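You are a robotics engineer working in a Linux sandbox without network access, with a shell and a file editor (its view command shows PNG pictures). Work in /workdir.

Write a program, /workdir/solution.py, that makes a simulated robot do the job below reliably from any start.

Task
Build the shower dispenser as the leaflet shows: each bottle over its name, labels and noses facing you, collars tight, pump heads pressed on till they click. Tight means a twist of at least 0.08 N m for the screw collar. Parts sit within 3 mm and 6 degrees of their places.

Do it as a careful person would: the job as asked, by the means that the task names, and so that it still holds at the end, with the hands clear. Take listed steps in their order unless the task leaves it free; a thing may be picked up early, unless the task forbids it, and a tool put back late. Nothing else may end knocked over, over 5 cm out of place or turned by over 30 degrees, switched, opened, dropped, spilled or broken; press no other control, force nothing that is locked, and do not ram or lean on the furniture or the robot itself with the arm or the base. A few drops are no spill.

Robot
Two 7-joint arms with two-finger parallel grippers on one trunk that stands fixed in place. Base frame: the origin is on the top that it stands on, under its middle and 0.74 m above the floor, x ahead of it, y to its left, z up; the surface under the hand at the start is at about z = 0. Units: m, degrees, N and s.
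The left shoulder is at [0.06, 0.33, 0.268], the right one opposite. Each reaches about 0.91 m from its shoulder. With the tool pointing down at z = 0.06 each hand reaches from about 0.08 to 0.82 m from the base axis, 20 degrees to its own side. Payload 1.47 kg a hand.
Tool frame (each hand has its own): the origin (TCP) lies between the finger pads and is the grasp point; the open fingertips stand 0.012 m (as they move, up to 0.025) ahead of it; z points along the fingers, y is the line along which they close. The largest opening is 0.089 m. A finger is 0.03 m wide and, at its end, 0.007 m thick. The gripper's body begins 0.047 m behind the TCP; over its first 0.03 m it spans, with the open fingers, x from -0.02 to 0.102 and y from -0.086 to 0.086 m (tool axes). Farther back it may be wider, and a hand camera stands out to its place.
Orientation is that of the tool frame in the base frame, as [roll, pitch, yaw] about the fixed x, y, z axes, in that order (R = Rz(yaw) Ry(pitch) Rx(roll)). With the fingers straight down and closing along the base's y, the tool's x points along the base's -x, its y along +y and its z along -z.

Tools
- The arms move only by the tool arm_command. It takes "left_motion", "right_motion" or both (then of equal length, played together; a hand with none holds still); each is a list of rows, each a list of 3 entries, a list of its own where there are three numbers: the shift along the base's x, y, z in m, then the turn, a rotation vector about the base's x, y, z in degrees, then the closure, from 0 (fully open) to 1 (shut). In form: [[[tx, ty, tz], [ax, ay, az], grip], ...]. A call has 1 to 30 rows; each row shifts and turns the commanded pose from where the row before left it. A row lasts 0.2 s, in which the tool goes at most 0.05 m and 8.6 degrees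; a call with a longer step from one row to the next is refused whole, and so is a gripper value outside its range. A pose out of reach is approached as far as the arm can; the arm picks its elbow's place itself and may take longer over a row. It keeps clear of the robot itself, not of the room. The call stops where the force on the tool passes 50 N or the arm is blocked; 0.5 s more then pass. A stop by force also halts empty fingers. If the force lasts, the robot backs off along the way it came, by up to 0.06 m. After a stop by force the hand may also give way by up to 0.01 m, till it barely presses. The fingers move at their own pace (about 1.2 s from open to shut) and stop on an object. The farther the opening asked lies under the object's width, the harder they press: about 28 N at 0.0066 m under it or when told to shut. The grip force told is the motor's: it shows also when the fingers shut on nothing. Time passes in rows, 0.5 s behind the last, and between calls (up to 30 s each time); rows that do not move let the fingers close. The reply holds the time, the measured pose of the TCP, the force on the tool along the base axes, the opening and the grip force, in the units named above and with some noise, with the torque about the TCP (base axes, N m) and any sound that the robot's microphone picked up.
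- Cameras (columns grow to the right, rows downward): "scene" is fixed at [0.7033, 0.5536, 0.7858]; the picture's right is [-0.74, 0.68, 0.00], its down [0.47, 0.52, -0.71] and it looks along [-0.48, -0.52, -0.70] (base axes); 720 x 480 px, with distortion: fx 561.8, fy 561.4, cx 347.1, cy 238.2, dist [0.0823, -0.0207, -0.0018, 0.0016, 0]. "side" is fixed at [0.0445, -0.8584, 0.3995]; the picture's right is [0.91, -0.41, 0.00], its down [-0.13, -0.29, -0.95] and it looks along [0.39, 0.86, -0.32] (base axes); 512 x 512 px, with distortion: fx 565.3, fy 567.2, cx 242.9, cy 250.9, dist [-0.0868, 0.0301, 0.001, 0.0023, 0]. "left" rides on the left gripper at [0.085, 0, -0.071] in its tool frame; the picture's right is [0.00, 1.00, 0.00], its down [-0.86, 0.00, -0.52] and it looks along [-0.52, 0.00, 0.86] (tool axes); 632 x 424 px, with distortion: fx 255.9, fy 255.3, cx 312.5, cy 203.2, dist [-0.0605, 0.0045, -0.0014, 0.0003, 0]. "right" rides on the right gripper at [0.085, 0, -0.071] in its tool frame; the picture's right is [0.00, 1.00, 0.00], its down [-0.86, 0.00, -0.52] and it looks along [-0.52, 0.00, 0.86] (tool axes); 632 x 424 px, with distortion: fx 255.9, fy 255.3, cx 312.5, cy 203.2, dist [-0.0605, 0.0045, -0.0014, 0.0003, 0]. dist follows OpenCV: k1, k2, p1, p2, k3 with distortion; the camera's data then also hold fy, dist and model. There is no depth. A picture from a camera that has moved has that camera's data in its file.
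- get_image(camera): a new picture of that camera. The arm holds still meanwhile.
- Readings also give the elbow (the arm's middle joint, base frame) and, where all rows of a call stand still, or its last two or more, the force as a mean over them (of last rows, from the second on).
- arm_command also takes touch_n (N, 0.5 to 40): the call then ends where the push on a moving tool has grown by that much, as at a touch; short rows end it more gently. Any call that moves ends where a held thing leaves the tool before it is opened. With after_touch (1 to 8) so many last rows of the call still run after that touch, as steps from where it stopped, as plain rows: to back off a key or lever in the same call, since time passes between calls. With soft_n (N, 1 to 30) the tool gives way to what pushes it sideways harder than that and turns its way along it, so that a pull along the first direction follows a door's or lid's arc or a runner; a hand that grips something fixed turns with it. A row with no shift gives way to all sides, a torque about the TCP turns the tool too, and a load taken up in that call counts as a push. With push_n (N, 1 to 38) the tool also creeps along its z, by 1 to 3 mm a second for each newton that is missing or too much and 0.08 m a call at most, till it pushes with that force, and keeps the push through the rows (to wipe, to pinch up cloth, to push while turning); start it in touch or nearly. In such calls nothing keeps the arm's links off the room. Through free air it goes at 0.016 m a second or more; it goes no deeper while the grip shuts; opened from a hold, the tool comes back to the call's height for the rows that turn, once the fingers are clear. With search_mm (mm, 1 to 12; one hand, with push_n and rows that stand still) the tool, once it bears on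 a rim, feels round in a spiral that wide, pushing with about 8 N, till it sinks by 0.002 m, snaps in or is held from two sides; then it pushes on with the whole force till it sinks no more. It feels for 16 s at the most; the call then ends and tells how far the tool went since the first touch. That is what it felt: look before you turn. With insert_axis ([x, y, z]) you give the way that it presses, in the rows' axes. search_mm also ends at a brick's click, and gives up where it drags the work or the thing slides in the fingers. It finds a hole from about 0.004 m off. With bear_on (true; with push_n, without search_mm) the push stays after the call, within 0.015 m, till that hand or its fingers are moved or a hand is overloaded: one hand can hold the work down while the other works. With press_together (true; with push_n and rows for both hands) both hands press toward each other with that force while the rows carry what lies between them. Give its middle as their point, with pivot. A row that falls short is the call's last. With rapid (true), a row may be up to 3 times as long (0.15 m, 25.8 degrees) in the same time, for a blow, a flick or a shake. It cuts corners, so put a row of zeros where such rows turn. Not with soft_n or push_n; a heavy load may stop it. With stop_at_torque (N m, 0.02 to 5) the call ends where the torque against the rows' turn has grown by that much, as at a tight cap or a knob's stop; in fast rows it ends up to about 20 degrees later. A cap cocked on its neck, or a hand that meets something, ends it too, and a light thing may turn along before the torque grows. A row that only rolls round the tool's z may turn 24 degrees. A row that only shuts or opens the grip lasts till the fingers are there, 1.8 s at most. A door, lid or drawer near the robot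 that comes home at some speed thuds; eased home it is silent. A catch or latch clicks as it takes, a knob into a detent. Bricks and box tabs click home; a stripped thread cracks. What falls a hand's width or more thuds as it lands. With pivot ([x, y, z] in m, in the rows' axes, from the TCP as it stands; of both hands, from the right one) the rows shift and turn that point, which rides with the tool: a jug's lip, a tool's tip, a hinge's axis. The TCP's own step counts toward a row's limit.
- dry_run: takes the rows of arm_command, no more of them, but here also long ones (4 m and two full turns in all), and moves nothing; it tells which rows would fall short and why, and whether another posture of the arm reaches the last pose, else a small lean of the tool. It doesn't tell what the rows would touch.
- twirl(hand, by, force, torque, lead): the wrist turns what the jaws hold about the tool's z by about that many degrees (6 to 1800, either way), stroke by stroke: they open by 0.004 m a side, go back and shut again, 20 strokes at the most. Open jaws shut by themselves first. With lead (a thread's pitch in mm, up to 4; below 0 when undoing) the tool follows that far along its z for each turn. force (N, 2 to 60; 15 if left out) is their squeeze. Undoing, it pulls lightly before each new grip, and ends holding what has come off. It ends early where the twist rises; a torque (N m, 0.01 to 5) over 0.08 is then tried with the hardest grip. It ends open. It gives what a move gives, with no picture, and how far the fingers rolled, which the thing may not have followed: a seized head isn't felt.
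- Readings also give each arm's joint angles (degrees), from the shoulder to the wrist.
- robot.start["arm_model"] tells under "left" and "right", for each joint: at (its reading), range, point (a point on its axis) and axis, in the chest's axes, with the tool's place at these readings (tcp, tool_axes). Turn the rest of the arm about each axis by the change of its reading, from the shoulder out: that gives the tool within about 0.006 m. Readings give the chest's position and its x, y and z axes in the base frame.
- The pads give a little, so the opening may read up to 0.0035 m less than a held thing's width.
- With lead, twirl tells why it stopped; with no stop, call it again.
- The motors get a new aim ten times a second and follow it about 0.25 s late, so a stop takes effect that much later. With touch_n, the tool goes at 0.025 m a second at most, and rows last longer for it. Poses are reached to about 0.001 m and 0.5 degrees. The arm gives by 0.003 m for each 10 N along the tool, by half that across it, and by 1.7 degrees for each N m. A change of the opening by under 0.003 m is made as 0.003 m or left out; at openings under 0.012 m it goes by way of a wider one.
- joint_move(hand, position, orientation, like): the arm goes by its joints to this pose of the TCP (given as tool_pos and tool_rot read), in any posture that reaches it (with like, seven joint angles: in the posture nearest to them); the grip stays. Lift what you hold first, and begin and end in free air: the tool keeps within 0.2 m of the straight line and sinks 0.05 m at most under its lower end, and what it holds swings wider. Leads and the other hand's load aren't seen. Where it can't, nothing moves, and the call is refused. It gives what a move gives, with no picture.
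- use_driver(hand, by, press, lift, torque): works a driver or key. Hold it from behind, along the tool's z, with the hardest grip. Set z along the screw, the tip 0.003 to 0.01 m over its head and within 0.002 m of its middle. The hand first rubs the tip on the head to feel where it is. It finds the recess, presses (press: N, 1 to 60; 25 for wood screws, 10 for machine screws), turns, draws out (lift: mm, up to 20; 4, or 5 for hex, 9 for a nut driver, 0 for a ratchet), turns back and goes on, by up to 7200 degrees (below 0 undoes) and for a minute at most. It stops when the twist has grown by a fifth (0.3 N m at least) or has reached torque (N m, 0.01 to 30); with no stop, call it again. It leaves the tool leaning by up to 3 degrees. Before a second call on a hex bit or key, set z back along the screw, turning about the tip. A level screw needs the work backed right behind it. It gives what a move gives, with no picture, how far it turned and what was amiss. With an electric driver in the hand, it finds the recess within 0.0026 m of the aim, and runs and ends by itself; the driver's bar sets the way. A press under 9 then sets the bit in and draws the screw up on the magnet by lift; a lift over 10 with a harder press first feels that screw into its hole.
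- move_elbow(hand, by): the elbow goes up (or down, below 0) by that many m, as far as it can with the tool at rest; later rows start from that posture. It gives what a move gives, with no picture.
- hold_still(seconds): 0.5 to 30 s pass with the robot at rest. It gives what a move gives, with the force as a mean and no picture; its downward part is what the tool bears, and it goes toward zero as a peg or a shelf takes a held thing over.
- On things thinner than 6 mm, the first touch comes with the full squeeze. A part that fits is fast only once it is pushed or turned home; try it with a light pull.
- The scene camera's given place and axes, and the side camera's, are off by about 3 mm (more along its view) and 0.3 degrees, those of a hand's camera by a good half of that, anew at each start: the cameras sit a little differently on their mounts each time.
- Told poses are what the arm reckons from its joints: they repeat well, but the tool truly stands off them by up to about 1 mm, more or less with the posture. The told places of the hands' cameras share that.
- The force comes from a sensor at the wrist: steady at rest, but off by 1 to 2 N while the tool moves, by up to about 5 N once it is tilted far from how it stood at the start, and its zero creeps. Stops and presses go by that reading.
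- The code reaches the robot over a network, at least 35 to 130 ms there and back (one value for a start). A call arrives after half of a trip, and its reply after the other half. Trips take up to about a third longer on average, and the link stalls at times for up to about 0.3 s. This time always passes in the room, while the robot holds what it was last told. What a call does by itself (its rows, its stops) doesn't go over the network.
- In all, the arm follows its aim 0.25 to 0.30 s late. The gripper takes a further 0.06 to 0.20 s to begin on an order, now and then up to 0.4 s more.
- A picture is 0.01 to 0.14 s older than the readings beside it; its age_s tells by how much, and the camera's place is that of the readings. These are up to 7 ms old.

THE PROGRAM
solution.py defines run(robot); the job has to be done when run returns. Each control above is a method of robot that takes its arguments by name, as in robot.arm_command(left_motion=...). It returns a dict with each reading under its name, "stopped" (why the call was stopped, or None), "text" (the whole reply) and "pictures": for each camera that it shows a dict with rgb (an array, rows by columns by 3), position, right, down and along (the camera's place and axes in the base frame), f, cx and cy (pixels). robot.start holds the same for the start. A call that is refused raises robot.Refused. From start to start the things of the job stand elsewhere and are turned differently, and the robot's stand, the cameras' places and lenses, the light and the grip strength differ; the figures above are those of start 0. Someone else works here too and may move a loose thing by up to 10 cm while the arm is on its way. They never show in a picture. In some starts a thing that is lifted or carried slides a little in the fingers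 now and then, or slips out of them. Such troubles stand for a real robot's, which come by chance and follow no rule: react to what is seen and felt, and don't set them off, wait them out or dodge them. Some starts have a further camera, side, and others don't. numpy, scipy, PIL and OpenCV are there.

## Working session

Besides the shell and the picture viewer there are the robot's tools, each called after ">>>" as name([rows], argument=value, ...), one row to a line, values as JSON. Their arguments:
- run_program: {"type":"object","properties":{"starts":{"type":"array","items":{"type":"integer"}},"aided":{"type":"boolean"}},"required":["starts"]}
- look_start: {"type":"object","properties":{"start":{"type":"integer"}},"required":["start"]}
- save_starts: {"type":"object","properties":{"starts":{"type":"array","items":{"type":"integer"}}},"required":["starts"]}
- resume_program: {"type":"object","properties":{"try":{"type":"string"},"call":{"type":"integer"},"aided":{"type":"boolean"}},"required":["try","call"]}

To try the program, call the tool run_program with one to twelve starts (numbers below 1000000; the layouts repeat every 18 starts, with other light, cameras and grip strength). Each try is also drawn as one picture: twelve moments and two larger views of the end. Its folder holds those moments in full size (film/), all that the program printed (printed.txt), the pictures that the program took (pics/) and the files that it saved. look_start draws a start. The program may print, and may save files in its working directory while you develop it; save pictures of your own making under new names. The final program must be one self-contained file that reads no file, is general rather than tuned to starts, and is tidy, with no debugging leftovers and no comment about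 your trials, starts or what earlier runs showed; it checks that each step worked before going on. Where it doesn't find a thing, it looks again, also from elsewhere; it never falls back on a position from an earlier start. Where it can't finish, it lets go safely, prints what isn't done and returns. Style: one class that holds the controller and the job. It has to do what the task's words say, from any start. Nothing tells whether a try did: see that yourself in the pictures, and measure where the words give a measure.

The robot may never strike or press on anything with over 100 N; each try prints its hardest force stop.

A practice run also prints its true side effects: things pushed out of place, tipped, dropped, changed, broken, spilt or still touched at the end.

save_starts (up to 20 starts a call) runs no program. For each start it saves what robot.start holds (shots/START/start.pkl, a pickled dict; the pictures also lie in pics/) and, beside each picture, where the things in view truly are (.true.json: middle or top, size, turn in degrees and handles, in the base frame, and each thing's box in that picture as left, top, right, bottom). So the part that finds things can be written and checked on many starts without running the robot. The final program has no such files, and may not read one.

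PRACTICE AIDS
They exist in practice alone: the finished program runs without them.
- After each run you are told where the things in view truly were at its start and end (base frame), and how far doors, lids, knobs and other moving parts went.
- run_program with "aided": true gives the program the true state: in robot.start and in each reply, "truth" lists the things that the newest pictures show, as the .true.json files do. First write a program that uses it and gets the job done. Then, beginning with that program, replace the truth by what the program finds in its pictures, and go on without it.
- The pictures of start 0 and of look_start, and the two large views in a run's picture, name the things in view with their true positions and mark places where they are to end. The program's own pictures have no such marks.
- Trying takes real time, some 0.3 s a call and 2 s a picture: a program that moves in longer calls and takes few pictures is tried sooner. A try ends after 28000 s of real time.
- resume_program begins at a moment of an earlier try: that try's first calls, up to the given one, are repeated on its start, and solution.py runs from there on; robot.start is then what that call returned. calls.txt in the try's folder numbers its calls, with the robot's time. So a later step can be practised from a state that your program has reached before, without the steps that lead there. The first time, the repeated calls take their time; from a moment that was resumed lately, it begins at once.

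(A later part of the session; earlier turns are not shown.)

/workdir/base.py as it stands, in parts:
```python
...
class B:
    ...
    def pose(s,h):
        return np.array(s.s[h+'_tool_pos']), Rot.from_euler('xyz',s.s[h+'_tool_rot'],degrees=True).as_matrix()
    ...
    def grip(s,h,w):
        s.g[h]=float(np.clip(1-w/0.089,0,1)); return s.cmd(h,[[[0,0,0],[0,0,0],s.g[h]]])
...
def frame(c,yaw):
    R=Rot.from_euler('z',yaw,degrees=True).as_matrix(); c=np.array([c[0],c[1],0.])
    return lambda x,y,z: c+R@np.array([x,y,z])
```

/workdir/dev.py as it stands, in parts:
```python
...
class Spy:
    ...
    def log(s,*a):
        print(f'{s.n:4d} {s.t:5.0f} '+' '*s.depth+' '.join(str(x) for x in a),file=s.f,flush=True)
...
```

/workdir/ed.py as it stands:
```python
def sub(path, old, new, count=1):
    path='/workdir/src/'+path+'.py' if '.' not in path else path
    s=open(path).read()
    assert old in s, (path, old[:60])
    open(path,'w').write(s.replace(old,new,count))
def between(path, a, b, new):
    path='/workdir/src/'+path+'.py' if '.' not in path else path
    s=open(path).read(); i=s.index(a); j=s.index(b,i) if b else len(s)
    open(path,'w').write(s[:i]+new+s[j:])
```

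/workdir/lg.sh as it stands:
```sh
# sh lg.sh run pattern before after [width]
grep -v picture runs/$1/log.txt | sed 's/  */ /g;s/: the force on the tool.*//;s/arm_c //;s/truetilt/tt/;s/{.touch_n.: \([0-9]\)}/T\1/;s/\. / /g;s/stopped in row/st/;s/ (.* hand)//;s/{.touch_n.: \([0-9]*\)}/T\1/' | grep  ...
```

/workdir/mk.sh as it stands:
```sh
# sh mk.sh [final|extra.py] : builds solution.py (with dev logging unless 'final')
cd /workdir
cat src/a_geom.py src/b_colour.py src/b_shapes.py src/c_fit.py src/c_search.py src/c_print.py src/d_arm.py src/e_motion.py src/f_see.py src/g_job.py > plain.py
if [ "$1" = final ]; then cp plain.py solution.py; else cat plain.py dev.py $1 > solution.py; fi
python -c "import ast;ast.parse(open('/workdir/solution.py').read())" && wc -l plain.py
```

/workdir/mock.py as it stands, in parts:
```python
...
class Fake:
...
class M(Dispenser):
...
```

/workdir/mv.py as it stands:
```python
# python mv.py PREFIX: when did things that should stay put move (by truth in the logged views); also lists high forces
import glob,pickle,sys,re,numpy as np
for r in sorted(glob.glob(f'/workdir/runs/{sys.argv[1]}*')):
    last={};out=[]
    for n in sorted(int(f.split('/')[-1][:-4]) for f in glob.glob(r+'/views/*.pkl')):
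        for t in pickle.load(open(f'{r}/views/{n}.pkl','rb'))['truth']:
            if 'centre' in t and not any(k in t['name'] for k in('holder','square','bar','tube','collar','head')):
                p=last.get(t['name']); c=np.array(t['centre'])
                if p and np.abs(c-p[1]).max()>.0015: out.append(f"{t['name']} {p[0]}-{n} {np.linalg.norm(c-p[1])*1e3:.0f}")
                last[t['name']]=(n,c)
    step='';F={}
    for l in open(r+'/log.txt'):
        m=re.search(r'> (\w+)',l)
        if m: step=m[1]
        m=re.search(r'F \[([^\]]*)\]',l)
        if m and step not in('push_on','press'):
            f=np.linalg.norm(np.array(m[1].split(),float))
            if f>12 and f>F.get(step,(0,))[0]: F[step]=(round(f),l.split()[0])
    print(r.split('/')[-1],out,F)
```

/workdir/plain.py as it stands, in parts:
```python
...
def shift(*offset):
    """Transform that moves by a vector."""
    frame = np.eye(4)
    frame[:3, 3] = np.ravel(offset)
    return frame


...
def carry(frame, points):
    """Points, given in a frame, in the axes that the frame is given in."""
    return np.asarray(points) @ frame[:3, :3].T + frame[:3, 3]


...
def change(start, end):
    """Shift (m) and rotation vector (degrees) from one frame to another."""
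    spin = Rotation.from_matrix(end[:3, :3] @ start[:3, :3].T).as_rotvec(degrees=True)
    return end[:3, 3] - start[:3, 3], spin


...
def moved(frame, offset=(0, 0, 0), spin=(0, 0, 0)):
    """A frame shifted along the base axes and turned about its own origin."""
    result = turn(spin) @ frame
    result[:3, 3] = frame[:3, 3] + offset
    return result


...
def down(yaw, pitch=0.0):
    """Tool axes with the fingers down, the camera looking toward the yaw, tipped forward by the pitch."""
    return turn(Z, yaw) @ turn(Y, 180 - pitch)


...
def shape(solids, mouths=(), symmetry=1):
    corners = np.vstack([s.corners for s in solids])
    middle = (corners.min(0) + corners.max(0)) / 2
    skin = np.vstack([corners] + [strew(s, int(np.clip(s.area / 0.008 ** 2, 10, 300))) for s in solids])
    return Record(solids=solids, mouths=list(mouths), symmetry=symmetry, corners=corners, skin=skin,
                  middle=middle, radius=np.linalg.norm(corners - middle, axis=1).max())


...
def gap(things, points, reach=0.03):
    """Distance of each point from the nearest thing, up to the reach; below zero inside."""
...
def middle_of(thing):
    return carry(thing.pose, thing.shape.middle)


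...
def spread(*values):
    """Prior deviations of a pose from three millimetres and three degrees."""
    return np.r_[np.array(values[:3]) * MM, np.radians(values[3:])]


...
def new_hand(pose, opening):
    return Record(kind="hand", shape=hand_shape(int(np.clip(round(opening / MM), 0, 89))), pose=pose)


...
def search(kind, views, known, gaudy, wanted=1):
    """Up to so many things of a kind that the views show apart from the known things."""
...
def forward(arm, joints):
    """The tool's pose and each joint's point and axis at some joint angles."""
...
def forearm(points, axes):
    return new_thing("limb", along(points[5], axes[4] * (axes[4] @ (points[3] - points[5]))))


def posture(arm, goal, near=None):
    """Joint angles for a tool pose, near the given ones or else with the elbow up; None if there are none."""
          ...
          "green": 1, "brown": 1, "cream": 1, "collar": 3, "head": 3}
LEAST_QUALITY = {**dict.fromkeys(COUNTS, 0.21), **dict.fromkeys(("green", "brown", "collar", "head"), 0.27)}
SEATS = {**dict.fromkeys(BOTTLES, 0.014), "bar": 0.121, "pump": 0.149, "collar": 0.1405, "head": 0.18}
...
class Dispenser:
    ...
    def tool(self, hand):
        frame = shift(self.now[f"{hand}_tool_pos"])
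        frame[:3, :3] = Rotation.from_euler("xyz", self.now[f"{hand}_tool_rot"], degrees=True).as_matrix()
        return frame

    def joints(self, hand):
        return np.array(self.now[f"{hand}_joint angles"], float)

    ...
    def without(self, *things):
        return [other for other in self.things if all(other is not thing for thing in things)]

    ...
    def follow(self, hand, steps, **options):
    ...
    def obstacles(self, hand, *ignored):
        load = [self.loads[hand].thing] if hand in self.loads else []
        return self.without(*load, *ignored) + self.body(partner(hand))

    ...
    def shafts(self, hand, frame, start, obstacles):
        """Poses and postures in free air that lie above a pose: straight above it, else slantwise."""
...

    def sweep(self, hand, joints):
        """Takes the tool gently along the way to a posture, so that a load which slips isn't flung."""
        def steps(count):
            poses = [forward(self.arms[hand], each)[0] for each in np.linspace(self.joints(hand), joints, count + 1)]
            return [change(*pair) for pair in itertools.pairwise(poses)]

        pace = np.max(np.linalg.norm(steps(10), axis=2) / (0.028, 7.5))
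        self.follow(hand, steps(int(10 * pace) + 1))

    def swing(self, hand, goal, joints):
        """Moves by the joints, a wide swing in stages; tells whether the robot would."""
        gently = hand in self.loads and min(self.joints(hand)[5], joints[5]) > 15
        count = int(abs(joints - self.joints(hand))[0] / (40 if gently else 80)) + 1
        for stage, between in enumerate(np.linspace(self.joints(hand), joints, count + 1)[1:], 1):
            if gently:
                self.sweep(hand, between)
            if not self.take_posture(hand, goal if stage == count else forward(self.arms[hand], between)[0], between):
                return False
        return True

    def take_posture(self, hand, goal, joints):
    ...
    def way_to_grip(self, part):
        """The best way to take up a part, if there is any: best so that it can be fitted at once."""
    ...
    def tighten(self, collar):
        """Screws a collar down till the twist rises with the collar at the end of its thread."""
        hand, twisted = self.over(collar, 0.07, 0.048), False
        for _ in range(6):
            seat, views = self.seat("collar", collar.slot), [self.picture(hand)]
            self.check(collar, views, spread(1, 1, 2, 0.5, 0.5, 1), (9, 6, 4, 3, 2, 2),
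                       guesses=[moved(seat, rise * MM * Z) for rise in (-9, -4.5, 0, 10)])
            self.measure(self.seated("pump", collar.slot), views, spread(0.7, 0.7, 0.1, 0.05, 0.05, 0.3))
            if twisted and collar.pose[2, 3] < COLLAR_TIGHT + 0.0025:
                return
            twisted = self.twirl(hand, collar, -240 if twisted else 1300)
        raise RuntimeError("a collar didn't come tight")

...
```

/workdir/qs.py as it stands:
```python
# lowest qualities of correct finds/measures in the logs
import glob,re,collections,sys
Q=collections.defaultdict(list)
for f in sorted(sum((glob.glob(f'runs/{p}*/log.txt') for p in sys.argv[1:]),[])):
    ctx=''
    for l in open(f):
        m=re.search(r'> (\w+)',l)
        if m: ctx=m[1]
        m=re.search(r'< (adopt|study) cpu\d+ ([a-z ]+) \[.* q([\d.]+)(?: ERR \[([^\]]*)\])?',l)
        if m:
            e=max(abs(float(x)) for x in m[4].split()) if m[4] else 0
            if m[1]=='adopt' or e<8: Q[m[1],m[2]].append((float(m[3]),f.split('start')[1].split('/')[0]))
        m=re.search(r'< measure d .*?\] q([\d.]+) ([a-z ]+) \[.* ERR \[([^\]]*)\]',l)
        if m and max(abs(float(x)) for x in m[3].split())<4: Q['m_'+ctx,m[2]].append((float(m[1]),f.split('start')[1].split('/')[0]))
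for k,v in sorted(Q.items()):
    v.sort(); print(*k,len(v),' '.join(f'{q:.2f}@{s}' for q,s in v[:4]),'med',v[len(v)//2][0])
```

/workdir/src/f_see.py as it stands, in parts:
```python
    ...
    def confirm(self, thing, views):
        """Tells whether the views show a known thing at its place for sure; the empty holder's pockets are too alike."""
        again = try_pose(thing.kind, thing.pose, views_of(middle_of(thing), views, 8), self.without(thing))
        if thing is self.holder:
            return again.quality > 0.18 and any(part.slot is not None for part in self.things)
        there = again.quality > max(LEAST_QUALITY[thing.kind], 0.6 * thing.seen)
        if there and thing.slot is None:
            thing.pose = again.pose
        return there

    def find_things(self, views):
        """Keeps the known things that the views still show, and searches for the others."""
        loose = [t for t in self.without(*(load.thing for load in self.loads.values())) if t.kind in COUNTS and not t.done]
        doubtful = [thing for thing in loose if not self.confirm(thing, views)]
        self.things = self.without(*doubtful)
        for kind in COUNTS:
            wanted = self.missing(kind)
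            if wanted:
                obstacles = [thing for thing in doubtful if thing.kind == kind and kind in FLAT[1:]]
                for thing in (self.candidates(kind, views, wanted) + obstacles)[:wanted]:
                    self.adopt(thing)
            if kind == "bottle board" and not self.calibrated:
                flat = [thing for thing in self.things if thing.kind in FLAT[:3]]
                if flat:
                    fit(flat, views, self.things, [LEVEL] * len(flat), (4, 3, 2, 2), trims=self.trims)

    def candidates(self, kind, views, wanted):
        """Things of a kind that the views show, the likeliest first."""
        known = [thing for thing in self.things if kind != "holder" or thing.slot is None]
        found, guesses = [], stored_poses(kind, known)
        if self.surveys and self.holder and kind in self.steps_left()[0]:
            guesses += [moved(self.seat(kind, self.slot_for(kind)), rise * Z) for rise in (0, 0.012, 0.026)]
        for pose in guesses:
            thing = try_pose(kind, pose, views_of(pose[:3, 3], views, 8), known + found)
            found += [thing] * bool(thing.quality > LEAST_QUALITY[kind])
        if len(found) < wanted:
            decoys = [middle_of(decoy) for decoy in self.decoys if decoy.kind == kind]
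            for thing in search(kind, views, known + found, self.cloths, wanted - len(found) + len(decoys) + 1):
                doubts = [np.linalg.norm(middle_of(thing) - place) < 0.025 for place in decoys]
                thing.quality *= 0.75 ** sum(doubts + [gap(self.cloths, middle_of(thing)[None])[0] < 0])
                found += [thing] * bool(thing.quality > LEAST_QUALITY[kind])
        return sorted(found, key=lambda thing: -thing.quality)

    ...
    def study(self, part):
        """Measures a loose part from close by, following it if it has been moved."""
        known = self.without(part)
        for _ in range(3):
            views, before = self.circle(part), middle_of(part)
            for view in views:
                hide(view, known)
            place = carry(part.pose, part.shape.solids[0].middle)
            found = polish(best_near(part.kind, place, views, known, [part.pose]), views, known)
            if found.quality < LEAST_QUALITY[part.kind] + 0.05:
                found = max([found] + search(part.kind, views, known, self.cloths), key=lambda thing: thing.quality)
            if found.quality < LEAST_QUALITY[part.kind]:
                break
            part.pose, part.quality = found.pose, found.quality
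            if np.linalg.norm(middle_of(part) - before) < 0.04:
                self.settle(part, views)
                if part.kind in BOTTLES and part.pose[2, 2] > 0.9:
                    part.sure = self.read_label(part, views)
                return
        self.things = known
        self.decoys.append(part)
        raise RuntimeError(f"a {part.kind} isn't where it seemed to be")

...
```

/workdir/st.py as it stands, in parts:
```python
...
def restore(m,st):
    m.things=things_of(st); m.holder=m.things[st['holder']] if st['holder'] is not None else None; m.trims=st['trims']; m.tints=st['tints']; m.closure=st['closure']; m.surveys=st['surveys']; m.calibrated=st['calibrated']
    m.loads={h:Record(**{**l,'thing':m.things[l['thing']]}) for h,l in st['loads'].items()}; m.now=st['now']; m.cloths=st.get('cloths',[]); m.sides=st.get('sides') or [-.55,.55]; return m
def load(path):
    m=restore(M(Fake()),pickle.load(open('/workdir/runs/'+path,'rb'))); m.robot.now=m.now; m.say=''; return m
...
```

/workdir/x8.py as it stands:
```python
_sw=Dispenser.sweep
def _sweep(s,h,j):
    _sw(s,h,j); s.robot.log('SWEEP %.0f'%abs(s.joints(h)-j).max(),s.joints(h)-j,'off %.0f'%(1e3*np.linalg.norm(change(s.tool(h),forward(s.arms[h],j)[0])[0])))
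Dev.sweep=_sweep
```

```bash
cd /workdir; cat > ta.py <<'E'
from ed import *
sub('e_motion','''"collar", "head"), 0.27)}''','''"collar", "head"), 0.27),
                 "cream": 0.15}''')
sub('f_see','max(LEAST_QUALITY[thing.kind], 0.6 * thing.seen)','max(LEAST_QUALITY[thing.kind], 0.6 * thing.seen, 0.2)')
sub('f_see','''        self.things = self.without(*doubtful)
''','''        self.things = self.without(*doubtful)
        self.decoys += [thing for thing in doubtful if thing.failures]
''')
between('f_see','                doubts = [np.linalg','        return sorted(found','''                thing.quality *= 0.75 if gap(self.cloths, middle_of(thing)[None])[0] < 0 else 1
                if thing.quality > LEAST_QUALITY[kind]:
                    thing.quality *= 0.75 ** sum(np.linalg.norm(middle_of(thing) - place) < 0.025 for place in decoys)
                    found.append(thing)
''')
sub('f_see','''                found = max([found] + search(part.kind, views, known, self.cloths), key=lambda thing: thing.quality)
''','''                found = max([found] + search(part.kind, views, known, self.cloths),
                            key=lambda thing: thing.quality * (np.linalg.norm(middle_of(thing) - before) < 0.12))
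''')
sub('g_job','''spread(1, 1, 2, 0.5, 0.5, 1), (9, 6, 4, 3, 2, 2),
''','''spread(1, 1, 2, 0.5, 0.5, 1), (9, 6, 4, 3, 2, 2), 0.13,
''')
E
python ta.py; sh mk.sh x8.py; grep -h SWEEP runs/024_*/log.txt | sed 's/.*SWEEP //' | sort -n | awk '{a[NR]=$0} END{print NR, a[int(NR/2)]; for(i=NR-5;i<=NR;i++) print a[i]}'; grep -h SWEEP runs/024_*/log.txt | sed 's/.*off //' | sort -n | tail -4 | tr '\n' ' '; grep -c "REFUSED\|out of reach" runs/024_*/log.txt | grep -v ":0"; python mv.py 024; sh lg.sh 024_start146 "no free way" 16 0 150 1
```

```text
2036 plain.py
256 14 [ 14.4  -0.9 -10.7  -0.1  -6.    0.3   6.4] off 1
56 [ 55.8 -17.8 -41.7  -0.3 -52.7   2.3  41.7] off 1
57 [-56.5 -12.2  40.   -1.3  24.7   6.4 -25.3] off 1
67 [ 67.3 -17.5 -41.9   0.8 -39.6  -3.6  32. ] off 1
68 [ 68.2 -17.7 -42.5   0.8 -39.6  -3.7  31.7] off 1
70 [ 69.5 -11.9 -69.5   1.4 -22.5  -4.8  16.9] off 0
74 [-73.9 -26.5  47.8  -0.2  36.6   0.5 -41. ] off 1
2 2 2 2 runs/024_start133/log.txt:1
runs/024_start146/log.txt:6
024_start129 ['pump board 499-513 4'] {'slide_holder': (15, '67')}
024_start132 [] {}
024_start133 [] {'slide_holder': (17, '67')}
024_start137 ['dispenser leaflet 172-215 3'] {'slide_holder': (14, '67')}
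024_start141 ['yellow t-shirt 55-76 5'] {}
024_start142 [] {'slide_holder': (17, '59')}
024_start143 [] {}
024_start144 [] {'slide_holder': (15, '67')}
024_start145 [] {'slide_holder': (16, '60')}
024_start146 [] {'slide_holder': (13, '98')}
024_start147 [] {'aim_nose': (28, '695')}
024_start148 [] {'slide_holder': (16, '57')}
 519 1381 REFUSED joint_move it found no way there; nothing moved
 520 1385  joint l p [350.2 150.1 400.5] F [1.1 0 0.1] o 47.2 
 521 1385 REFUSED joint_move it found no way there; nothing moved
 522 1387  joint l p [352.1 405 383 ] F [ 1.1 0 -0.1] o 47.2 
 523 1389  joint l p [189.7 560.4 360 ] F [ 1.4 -0.3 0.4] o 47.2 
 524 1392  joint l p [485.9 276.1 300.6] F [ 1.1 0.1 -0.2] o 47.2 
 525 1392 REFUSED joint_move it found no way there; nothing moved
 526 1394  l p [486.6 275.1 329.6] F [ 1.2 -0.1 0 ] o 47.2 
 527 1394  l p [486.2 274.6 329.7] F [1 0.1 0 ] o 47.2 
 528 1394 REFUSED joint_move it found no way there; nothing moved
 529 1397  joint l p [350.2 149.9 400.1] F [1 0.2 0.1] o 47.2 
 530 1397 REFUSED joint_move it found no way there; nothing moved
 531 1400  joint l p [352.5 404.4 382.5] F [ 1 -0.3 0 ] o 47.2 
 532 1402  joint l p [189.8 560.1 359.5] F [ 1.4 -0.5 0.3] o 47.2 
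 533 1404  joint l p [487.3 274.3 300.6] F [ 1.1 -0.1 0.2] o 47.2 
 534 1404 REFUSED joint_move it found no way there; nothing moved
 534 1404 !! take the left arm finds no free way
```

```bash
cd /workdir; cat > ex.sh <<'E'
# sh ex.sh RUN from to [width]
awk -v a=$2 -v b=$3 '($1>=a && $1<=b)' /workdir/runs/$1/log.txt | grep -v picture | sed 's/  */ /g; s/it found no way there; nothing moved/noway/; s/ \. arm_c//; s/\[ /[/g; s/truetilt/tt/' | cut -c1-${4:-130}
E
sh ex.sh 024_start129 495 513 150; echo; sh ex.sh 024_start147 688 700; echo; sh ex.sh 024_start137 170 215 | grep "SWEEP\|>\|joint" | sed 's/F \[[^]]*\]//' | cut -c1-140
```

```text
 495 1150 r p [226.9 -367.2 167.5] F [0. -0.2 0.6] o 56.0 
 496 1151 r p [226.9 -366.9 207. ] F [-0.1 -0.2 0.4] o 56.0 
 497 1154 . joint r p [254.4 -281.2 171.9] F [0. 0.1 -0.2] o 56.0 
 498 1155 r p [253.5 -282.4 92.2] F [0. 0.1 0.1] o 56.0 
 499 1155 < measure d [-0.2 -0.2 -0. ] [-0. -0. -0.] q0.37 collar [280.8 -335.2 18.9] y-123.3 t0.0 q0.46 ERR [-0.2 -1.2 -0.1] dy0.0 tt 0
 500 1156 r p [257. -287.1 84.3] F [0.1 0.3 0. ] o 56.0 
 501 1162 r {'touch_n': 5} p [275. -323.4 42.1] F [-0.2 0.5 0.1] o 56.0 
 502 1163 r {'touch_n': 5} p [275.5 -324.5 40.9] F [-0.1 0.5 0. ] o 56.0 
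 503 1165 r p [275.4 -324.8 40.8] F [0. 0.4 -0.1] o 31.9 
 504 1166 r p [275.5 -324.8 53.3] F [0. 0.1 0.3] o 31.9 
 504 1166 > set_down right
 505 1169 r p [275.5 -324.9 172.8] F [0.3 0.1 0.1] o 31.9 
 506 1171 r p [228.7 -356.6 159.7] F [0.2 0.1 -0.1] o 31.9 
 506 1171 SWEEP 35 [35.5 -7.7 -32.4 -2.1 -16.7 10.6 20.6] off 1
 507 1173 . joint r p [229.3 -357.7 158.9] F [0. 0.4 0.2] o 31.9 
 508 1175 r p [253.6 -363.6 179.1] F [0. -0.2 0.3] o 31.9 
 508 1175 SWEEP 37 [37.5 -8.7 -34.5 0.3 -17.8 -0.9 20.3] off 1
 509 1177 . joint r p [253.5 -363.4 179.1] F [0.4 0. 0.6] o 31.9 
 510 1180 r p [313.9 -459.7 232.6] F [0.3 -0.7 0.1] o 31.9 
 510 1180 SWEEP 40 [40.4 -7.7 -35.5 1.8 -14.8 -10.1 15.5] off 1
 511 1181 . joint r p [314.2 -459.6 233.1] F [0.3 -0.5 0.1] o 31.9 
 512 1183 r p [313.6 -459.7 73.2] F [0.4 -0.8 0.2] o 31.9 
 513 1183 < check_load q0.57 d [-0.1 0.4 0.1] [0. -0. -0.] collar [320. -449.8 51.2] y-0.1 t0.2 q0.46 ERR [1. 0.2 -0.8] dy0.0 tt 0

 688 1559 r p [291.5 -47.4 223. ] F [0.1 0.7 8.6] o 0.0 
 689 1560 r p [292. -46.9 222.9] F [-0.9 0.1 12.2] o 0.0 
 690 1562 r p [291.6 -46.7 222.8] F [-0.4 -0.1 15. ] o 0.0 
 691 1563 r p [291.9 -46.7 222.8] F [-1.1 0.2 18.1] o 0.0 
 692 1564 r p [291.9 -46.5 222.7] F [-1.1 -0.2 21.1] o 0.0 
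 693 1565 r p [291.6 -47. 222.7] F [-0.8 0.3 21.9] o 0.0 
 694 1567 r p [291.7 -47. 222.6] F [-1.1 0.2 24.9] o 0.0 
 695 1568 r p [291.7 -46.6 222.6] F [-0.6 -0.2 28. ] o 0.0 
 696 1569 r p [291.3 -47.6 218.2] F [-0.6 1. 24.8] o 0.0 heard: snap
 697 1571 r p [291.4 -47.4 218.7] F [-0.1 1.3 2.6] o 0.0 
 697 1571 < bear_down cpu0 True
 698 1572 r p [290.9 -48.6 257.4] F [-0.5 0.6 0.1] o 0.0 
 698 1572 > aim_nose head [275.8 -47.5 183.4] y-90.1 t0.1 q0.62
 699 1573 . joint r p [291. -47. 247.7] F [-0.5 0.7 0.2] o 0.0 
 700 1575 r p [291. -47. 247.5] F [-0.6 0.8 0.2] o 39.9 

 170 415 . joint l p [384.6 161.7 130.8]  o 69.9 
 178 428 > set_down left
 180 432 SWEEP 13 [12.5 0.1 -12.8 0.1 1.1 0.1 -1.3] off 1
 181 433 . joint l p [357.6 276. 111.1]  o 45.9 
 182 435 SWEEP 17 [16.7 0.4 -17. -0.3 0.9 1.4 -0.8] off 1
 183 436 . joint l p [418.2 386.3 143.3]  o 45.9 
 190 448 > study green [420.2 374.9 67.9] y100.3 t0.1 q0.57
 193 456 . joint l p [380.1 398. 179.2]  o 88.8 
 195 459 . joint l p [467. 374.9 179.5]  o 88.8 
 198 464 . joint l p [380. 351.2 179.2]  o 88.8 
 199 464 > take green [420.7 374.2 66.6] y-79.8 t0.0 q0.61 way(left fin=True open=0.070 cost=0.0 dir=[0. 0. -10.])
 201 473 . joint l p [420.5 374. 209. ]  o 69.9 
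 208 485 > insert left
 210 489 SWEEP 14 [-14.3 -0.7 12.4 -0.1 6.2 0.5 -5.4] off 1
 211 490 . joint l p [377. 236.1 243.8]  o 46.2 
 212 492 SWEEP 16 [-15.8 -0.8 10.7 -0.2 7.1 0.7 -8.6] off 1
 213 493 . joint l p [265.7 156.9 325.9]  o 45.9 
```

```bash
cd /workdir; cat > ta.py <<'E'
from st import *
d=pickle.load(open('runs/024_start129/views/499.pkl','rb')); m=restore(M(Fake()),d['state']); a=m.arms['right']
print(m.joints('right'),posture(a,m.tool('right')))
for T in (moved(m.tool('right'),(-.025,-.075,.07)),shift(.35,-.1,.2)@down(-60),shift(.3,.1,.2)@down(0),shift(.33,-.03,.3)@down(90,85)):
    j=posture(a,T)
    if j is None: continue
    for dr in (20,40,70):
        k=j.copy()
        while abs(k-j).max()<dr:
            F,P,A=forward(a,k); J=np.vstack([np.cross(A,F[:3,3]-P).T,A.T]); n=np.linalg.svd(J)[2][-1]; k=k+n*np.sign(n[0])*.5
        print(j,k-j,'dev',change(T,forward(a,(j+k)/2)[0])[0]*1e3)
E
python ta.py
```

```text
[ 48.9 -28.6   4.7 173.1 -39.7  63.3 143.1] [ 51.2 -28.5   2.  173.  -40.8  64.  144. ]
[ 38.4 -17.3   0.  139.5  -0.   57.8 -81.6] [ 20.1  -1.  -18.9  -0.1  -6.9   0.3   5.7] dev [ 0.1 -0.   1.6]
[ 38.4 -17.3   0.  139.5  -0.   57.8 -81.6] [ 40.   -4.6 -37.3  -0.4 -15.2   1.7  12.6] dev [ 0.6 -0.6  8.1]
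[ 38.4 -17.3   0.  139.5  -0.   57.8 -81.6] [ 70.2 -22.2 -61.2  -2.3 -36.6  11.3  30.5] dev [ 0.8 -6.9 44. ]
[  60.8    5.8    0.   114.8   -0.    59.4 -119.2] [ 19.3   0.4 -20.   -0.    2.4   0.   -1.8] dev [-0.2 -0.3 -0.7]
[  60.8    5.8    0.   114.8   -0.    59.4 -119.2] [ 38.5   1.7 -40.   -0.1   5.6   0.2  -4.1] dev [-0.4 -0.8 -3.8]
[  60.8    5.8    0.   114.8   -0.    59.4 -119.2] [ 65.5   9.6 -70.3  -0.5  16.5   1.9 -12.2] dev [ -2.1  -5.3 -24.8]
[ 20.2 -25.2  -4.5 159.   96.3  73.6  45.7] [ 20.1  -2.1 -18.   -0.2  -3.   -8.5  -0.7] dev [-0.1 -0.2  1.8]
[ 20.2 -25.2  -4.5 159.   96.3  73.6  45.7] [ 40.3  -8.3 -35.5  -0.2  -7.1 -19.6  -0.9] dev [-0.2 -1.5  8.7]
[ 20.2 -25.2  -4.5 159.   96.3  73.6  45.7] [ 70.1 -36.9 -57.1   1.6 -26.8 -52.4   6.8] dev [ -2.8 -16.1  37.2]
```

```bash
cd /workdir; cat > ta.py <<'E'
import glob,re,collections,numpy as np
D=collections.defaultdict(list)
for f in glob.glob('runs/024*/log.txt'):
    T={}
    for l in open(f.replace('log.txt','calls.txt')):
        m=re.match(r'\s*(\d+)\D+([\d.]+)',l)
        if m: T[int(m[1])]=float(m[2])
    for l in open(f):
        if 'SWEEP' in l:
            n=int(l.split()[0]); D[round(2*(T[n]-T[n-1]))/2].append(int(l.split()[3]))
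for k,v in sorted(D.items()): print(k,len(v),np.median(v),sorted(v)[-4:])
E
head -3 runs/024_start129/calls.txt | cut -c1-150; python ta.py
```

```text
1 2.3 s joint_move
2 4.4 s joint_move
3 7.2 s joint_move
0.0 3 13.0 [5, 13, 17]
1.0 11 7.0 [13, 16, 19, 27]
1.5 15 11.0 [21, 24, 34, 45]
2.0 59 17.0 [30, 30, 39, 74]
2.5 51 20.0 [37, 37, 38, 40]
3.0 46 10.0 [29, 31, 32, 37]
3.5 25 13.0 [22, 23, 23, 70]
4.0 15 9.0 [34, 40, 42, 48]
4.5 12 9.0 [14, 15, 16, 22]
5.0 6 10.0 [7, 13, 13, 40]
5.5 5 7.0 [6, 7, 17, 57]
6.0 4 22.5 [14, 16, 29, 56]
6.5 4 38.0 [7, 9, 67, 68]
```

```bash
cd /workdir; cat > ta.py <<'E'
from ed import *
between('e_motion','    def sweep(self','    def swing(self','''    def sweep(self, hand, joints):
        """Takes the tool gently to where a posture has it, so that a load which slips isn't flung.

        The elbow strays meanwhile; if far, it is brought most of the way back with the tool at rest.
        """
        def steps(count):
            poses = [forward(self.arms[hand], each)[0] for each in np.linspace(self.joints(hand), joints, count + 1)]
            return [change(*pair) for pair in itertools.pairwise(poses)]

        pace = np.max(np.linalg.norm(steps(10), axis=2) / (0.028, 7.5))
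        self.follow(hand, steps(int(10 * pace) + 1))
        for near in np.linspace(self.joints(hand), joints, int(abs(joints - self.joints(hand)).max() / 30) + 2)[1:-1]:
            near = posture(self.arms[hand], self.tool(hand), near)
            if near is not None:
                self.take_posture(hand, self.tool(hand), near)

''')
E
python ta.py; sh mk.sh x8.py; grep "> take" runs/024_start146/log.txt | awk '$1>500 && $1<600' | sed 's/  */ /g'; cat > ta.py <<'E'
from st import *
m=load('024_start146/state_fail534.pkl'); h='left'
p=[t for t in m.things if t.slot is None and t.failures][0]; p.failures=0; w=m.way_to_grip(p); print(w.hand,w.grip.frame[:3,2]*10)
g=p.pose@w.grip.frame@shift(0,0,-.07)
for r,T,j in list(m.shafts(h,g,posture(m.arms[h],g),m.obstacles(h)))[:5]:
    F,P,A=forward(m.arms[h],j); fa=forearm(P,A); sk=carry(fa.pose,fa.shape.skin); H=carry(F,new_hand(F,.05).shape.skin)
    print(T[:3,3]*1e3,j,'wrist',P[5]*1e3,'mast %.0f %.0f other %.0f'%(1e3*gap([m.mast],sk,.2).min(),1e3*gap([m.mast],H,.2).min(),1e3*gap(m.parked['right'],sk,.2).min()))
E
python ta.py
```

```text
2043 plain.py
 513 1367 > take head [ 191.7 -220.7 17.7] y-72.8 t0.0 q0.58 way(left fin=True open=0.048 cost=5.5 dir=[ 0. -0. -10.])
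 567 1453 > take head [ 202.8 -280.1 17.8] y-90.1 t0.0 q0.61 way(right fin=False open=0.048 cost=6.3 dir=[-2.2 -2.6 -9.4])
 595 1510 > take head [306.3 -49.4 9.9] y-99.9 t0.0 q0.65 way(right fin=True open=0.048 cost=0.5 dir=[ 0. -0. -10.])
left [  0.  -0. -10.]
[ 206.3 -216.2  115.1] [ 75.   25.   -0.  102.9  -0.   52.1 112.2] wrist [ 186.6 -142.7  361.9] mast 20 141 other 28
[ 206.3 -216.2  155.1] [ 75.   22.   -0.  100.5  -0.   57.6 112.2] wrist [ 186.5 -142.2  401.9] mast 21 140 other 30
[ 206.3 -216.2  195.1] [ 75.   19.8  -0.   96.8  -0.   63.4 112.2] wrist [ 186.6 -142.7  441.9] mast 18 141 other 44
[ 206.3 -216.2  235.1] [ 75.   18.2  -0.   92.4  -0.   69.4 112.2] wrist [ 186.6 -142.7  481.9] mast 17 169 other 64
[ 206.3 -216.2  275.1] [ 75.   17.5  -0.   86.8  -0.   75.7 112.2] wrist [ 186.6 -142.7  521.9] mast 17 169 other 85
```

```bash
cd /workdir; timeout 500 python t1.py 22 28 2>&1 | grep -v '^  ' | cut -c1-200
```

```text
The dispenser is built.
22  Hr3/3 grL0 brL0 crL7*s crL0 baL2 puR1 puR0 puR0 coR5[7s] coR3[4s] coR1 heR1 heR2 heR18*[8s]P heR5* bad 22 sim 1565 cpu 96
The dispenser is built.
28  Hr7/7 crL0 grL18*P grR10*s grL0 brL8*s brR0 baL1 puR0 puR0 puR1 coR2 coR2 coR7*[5s]s coR0 heR2 heR1 heR2 bad 0 sim 1678 cpu 92
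```

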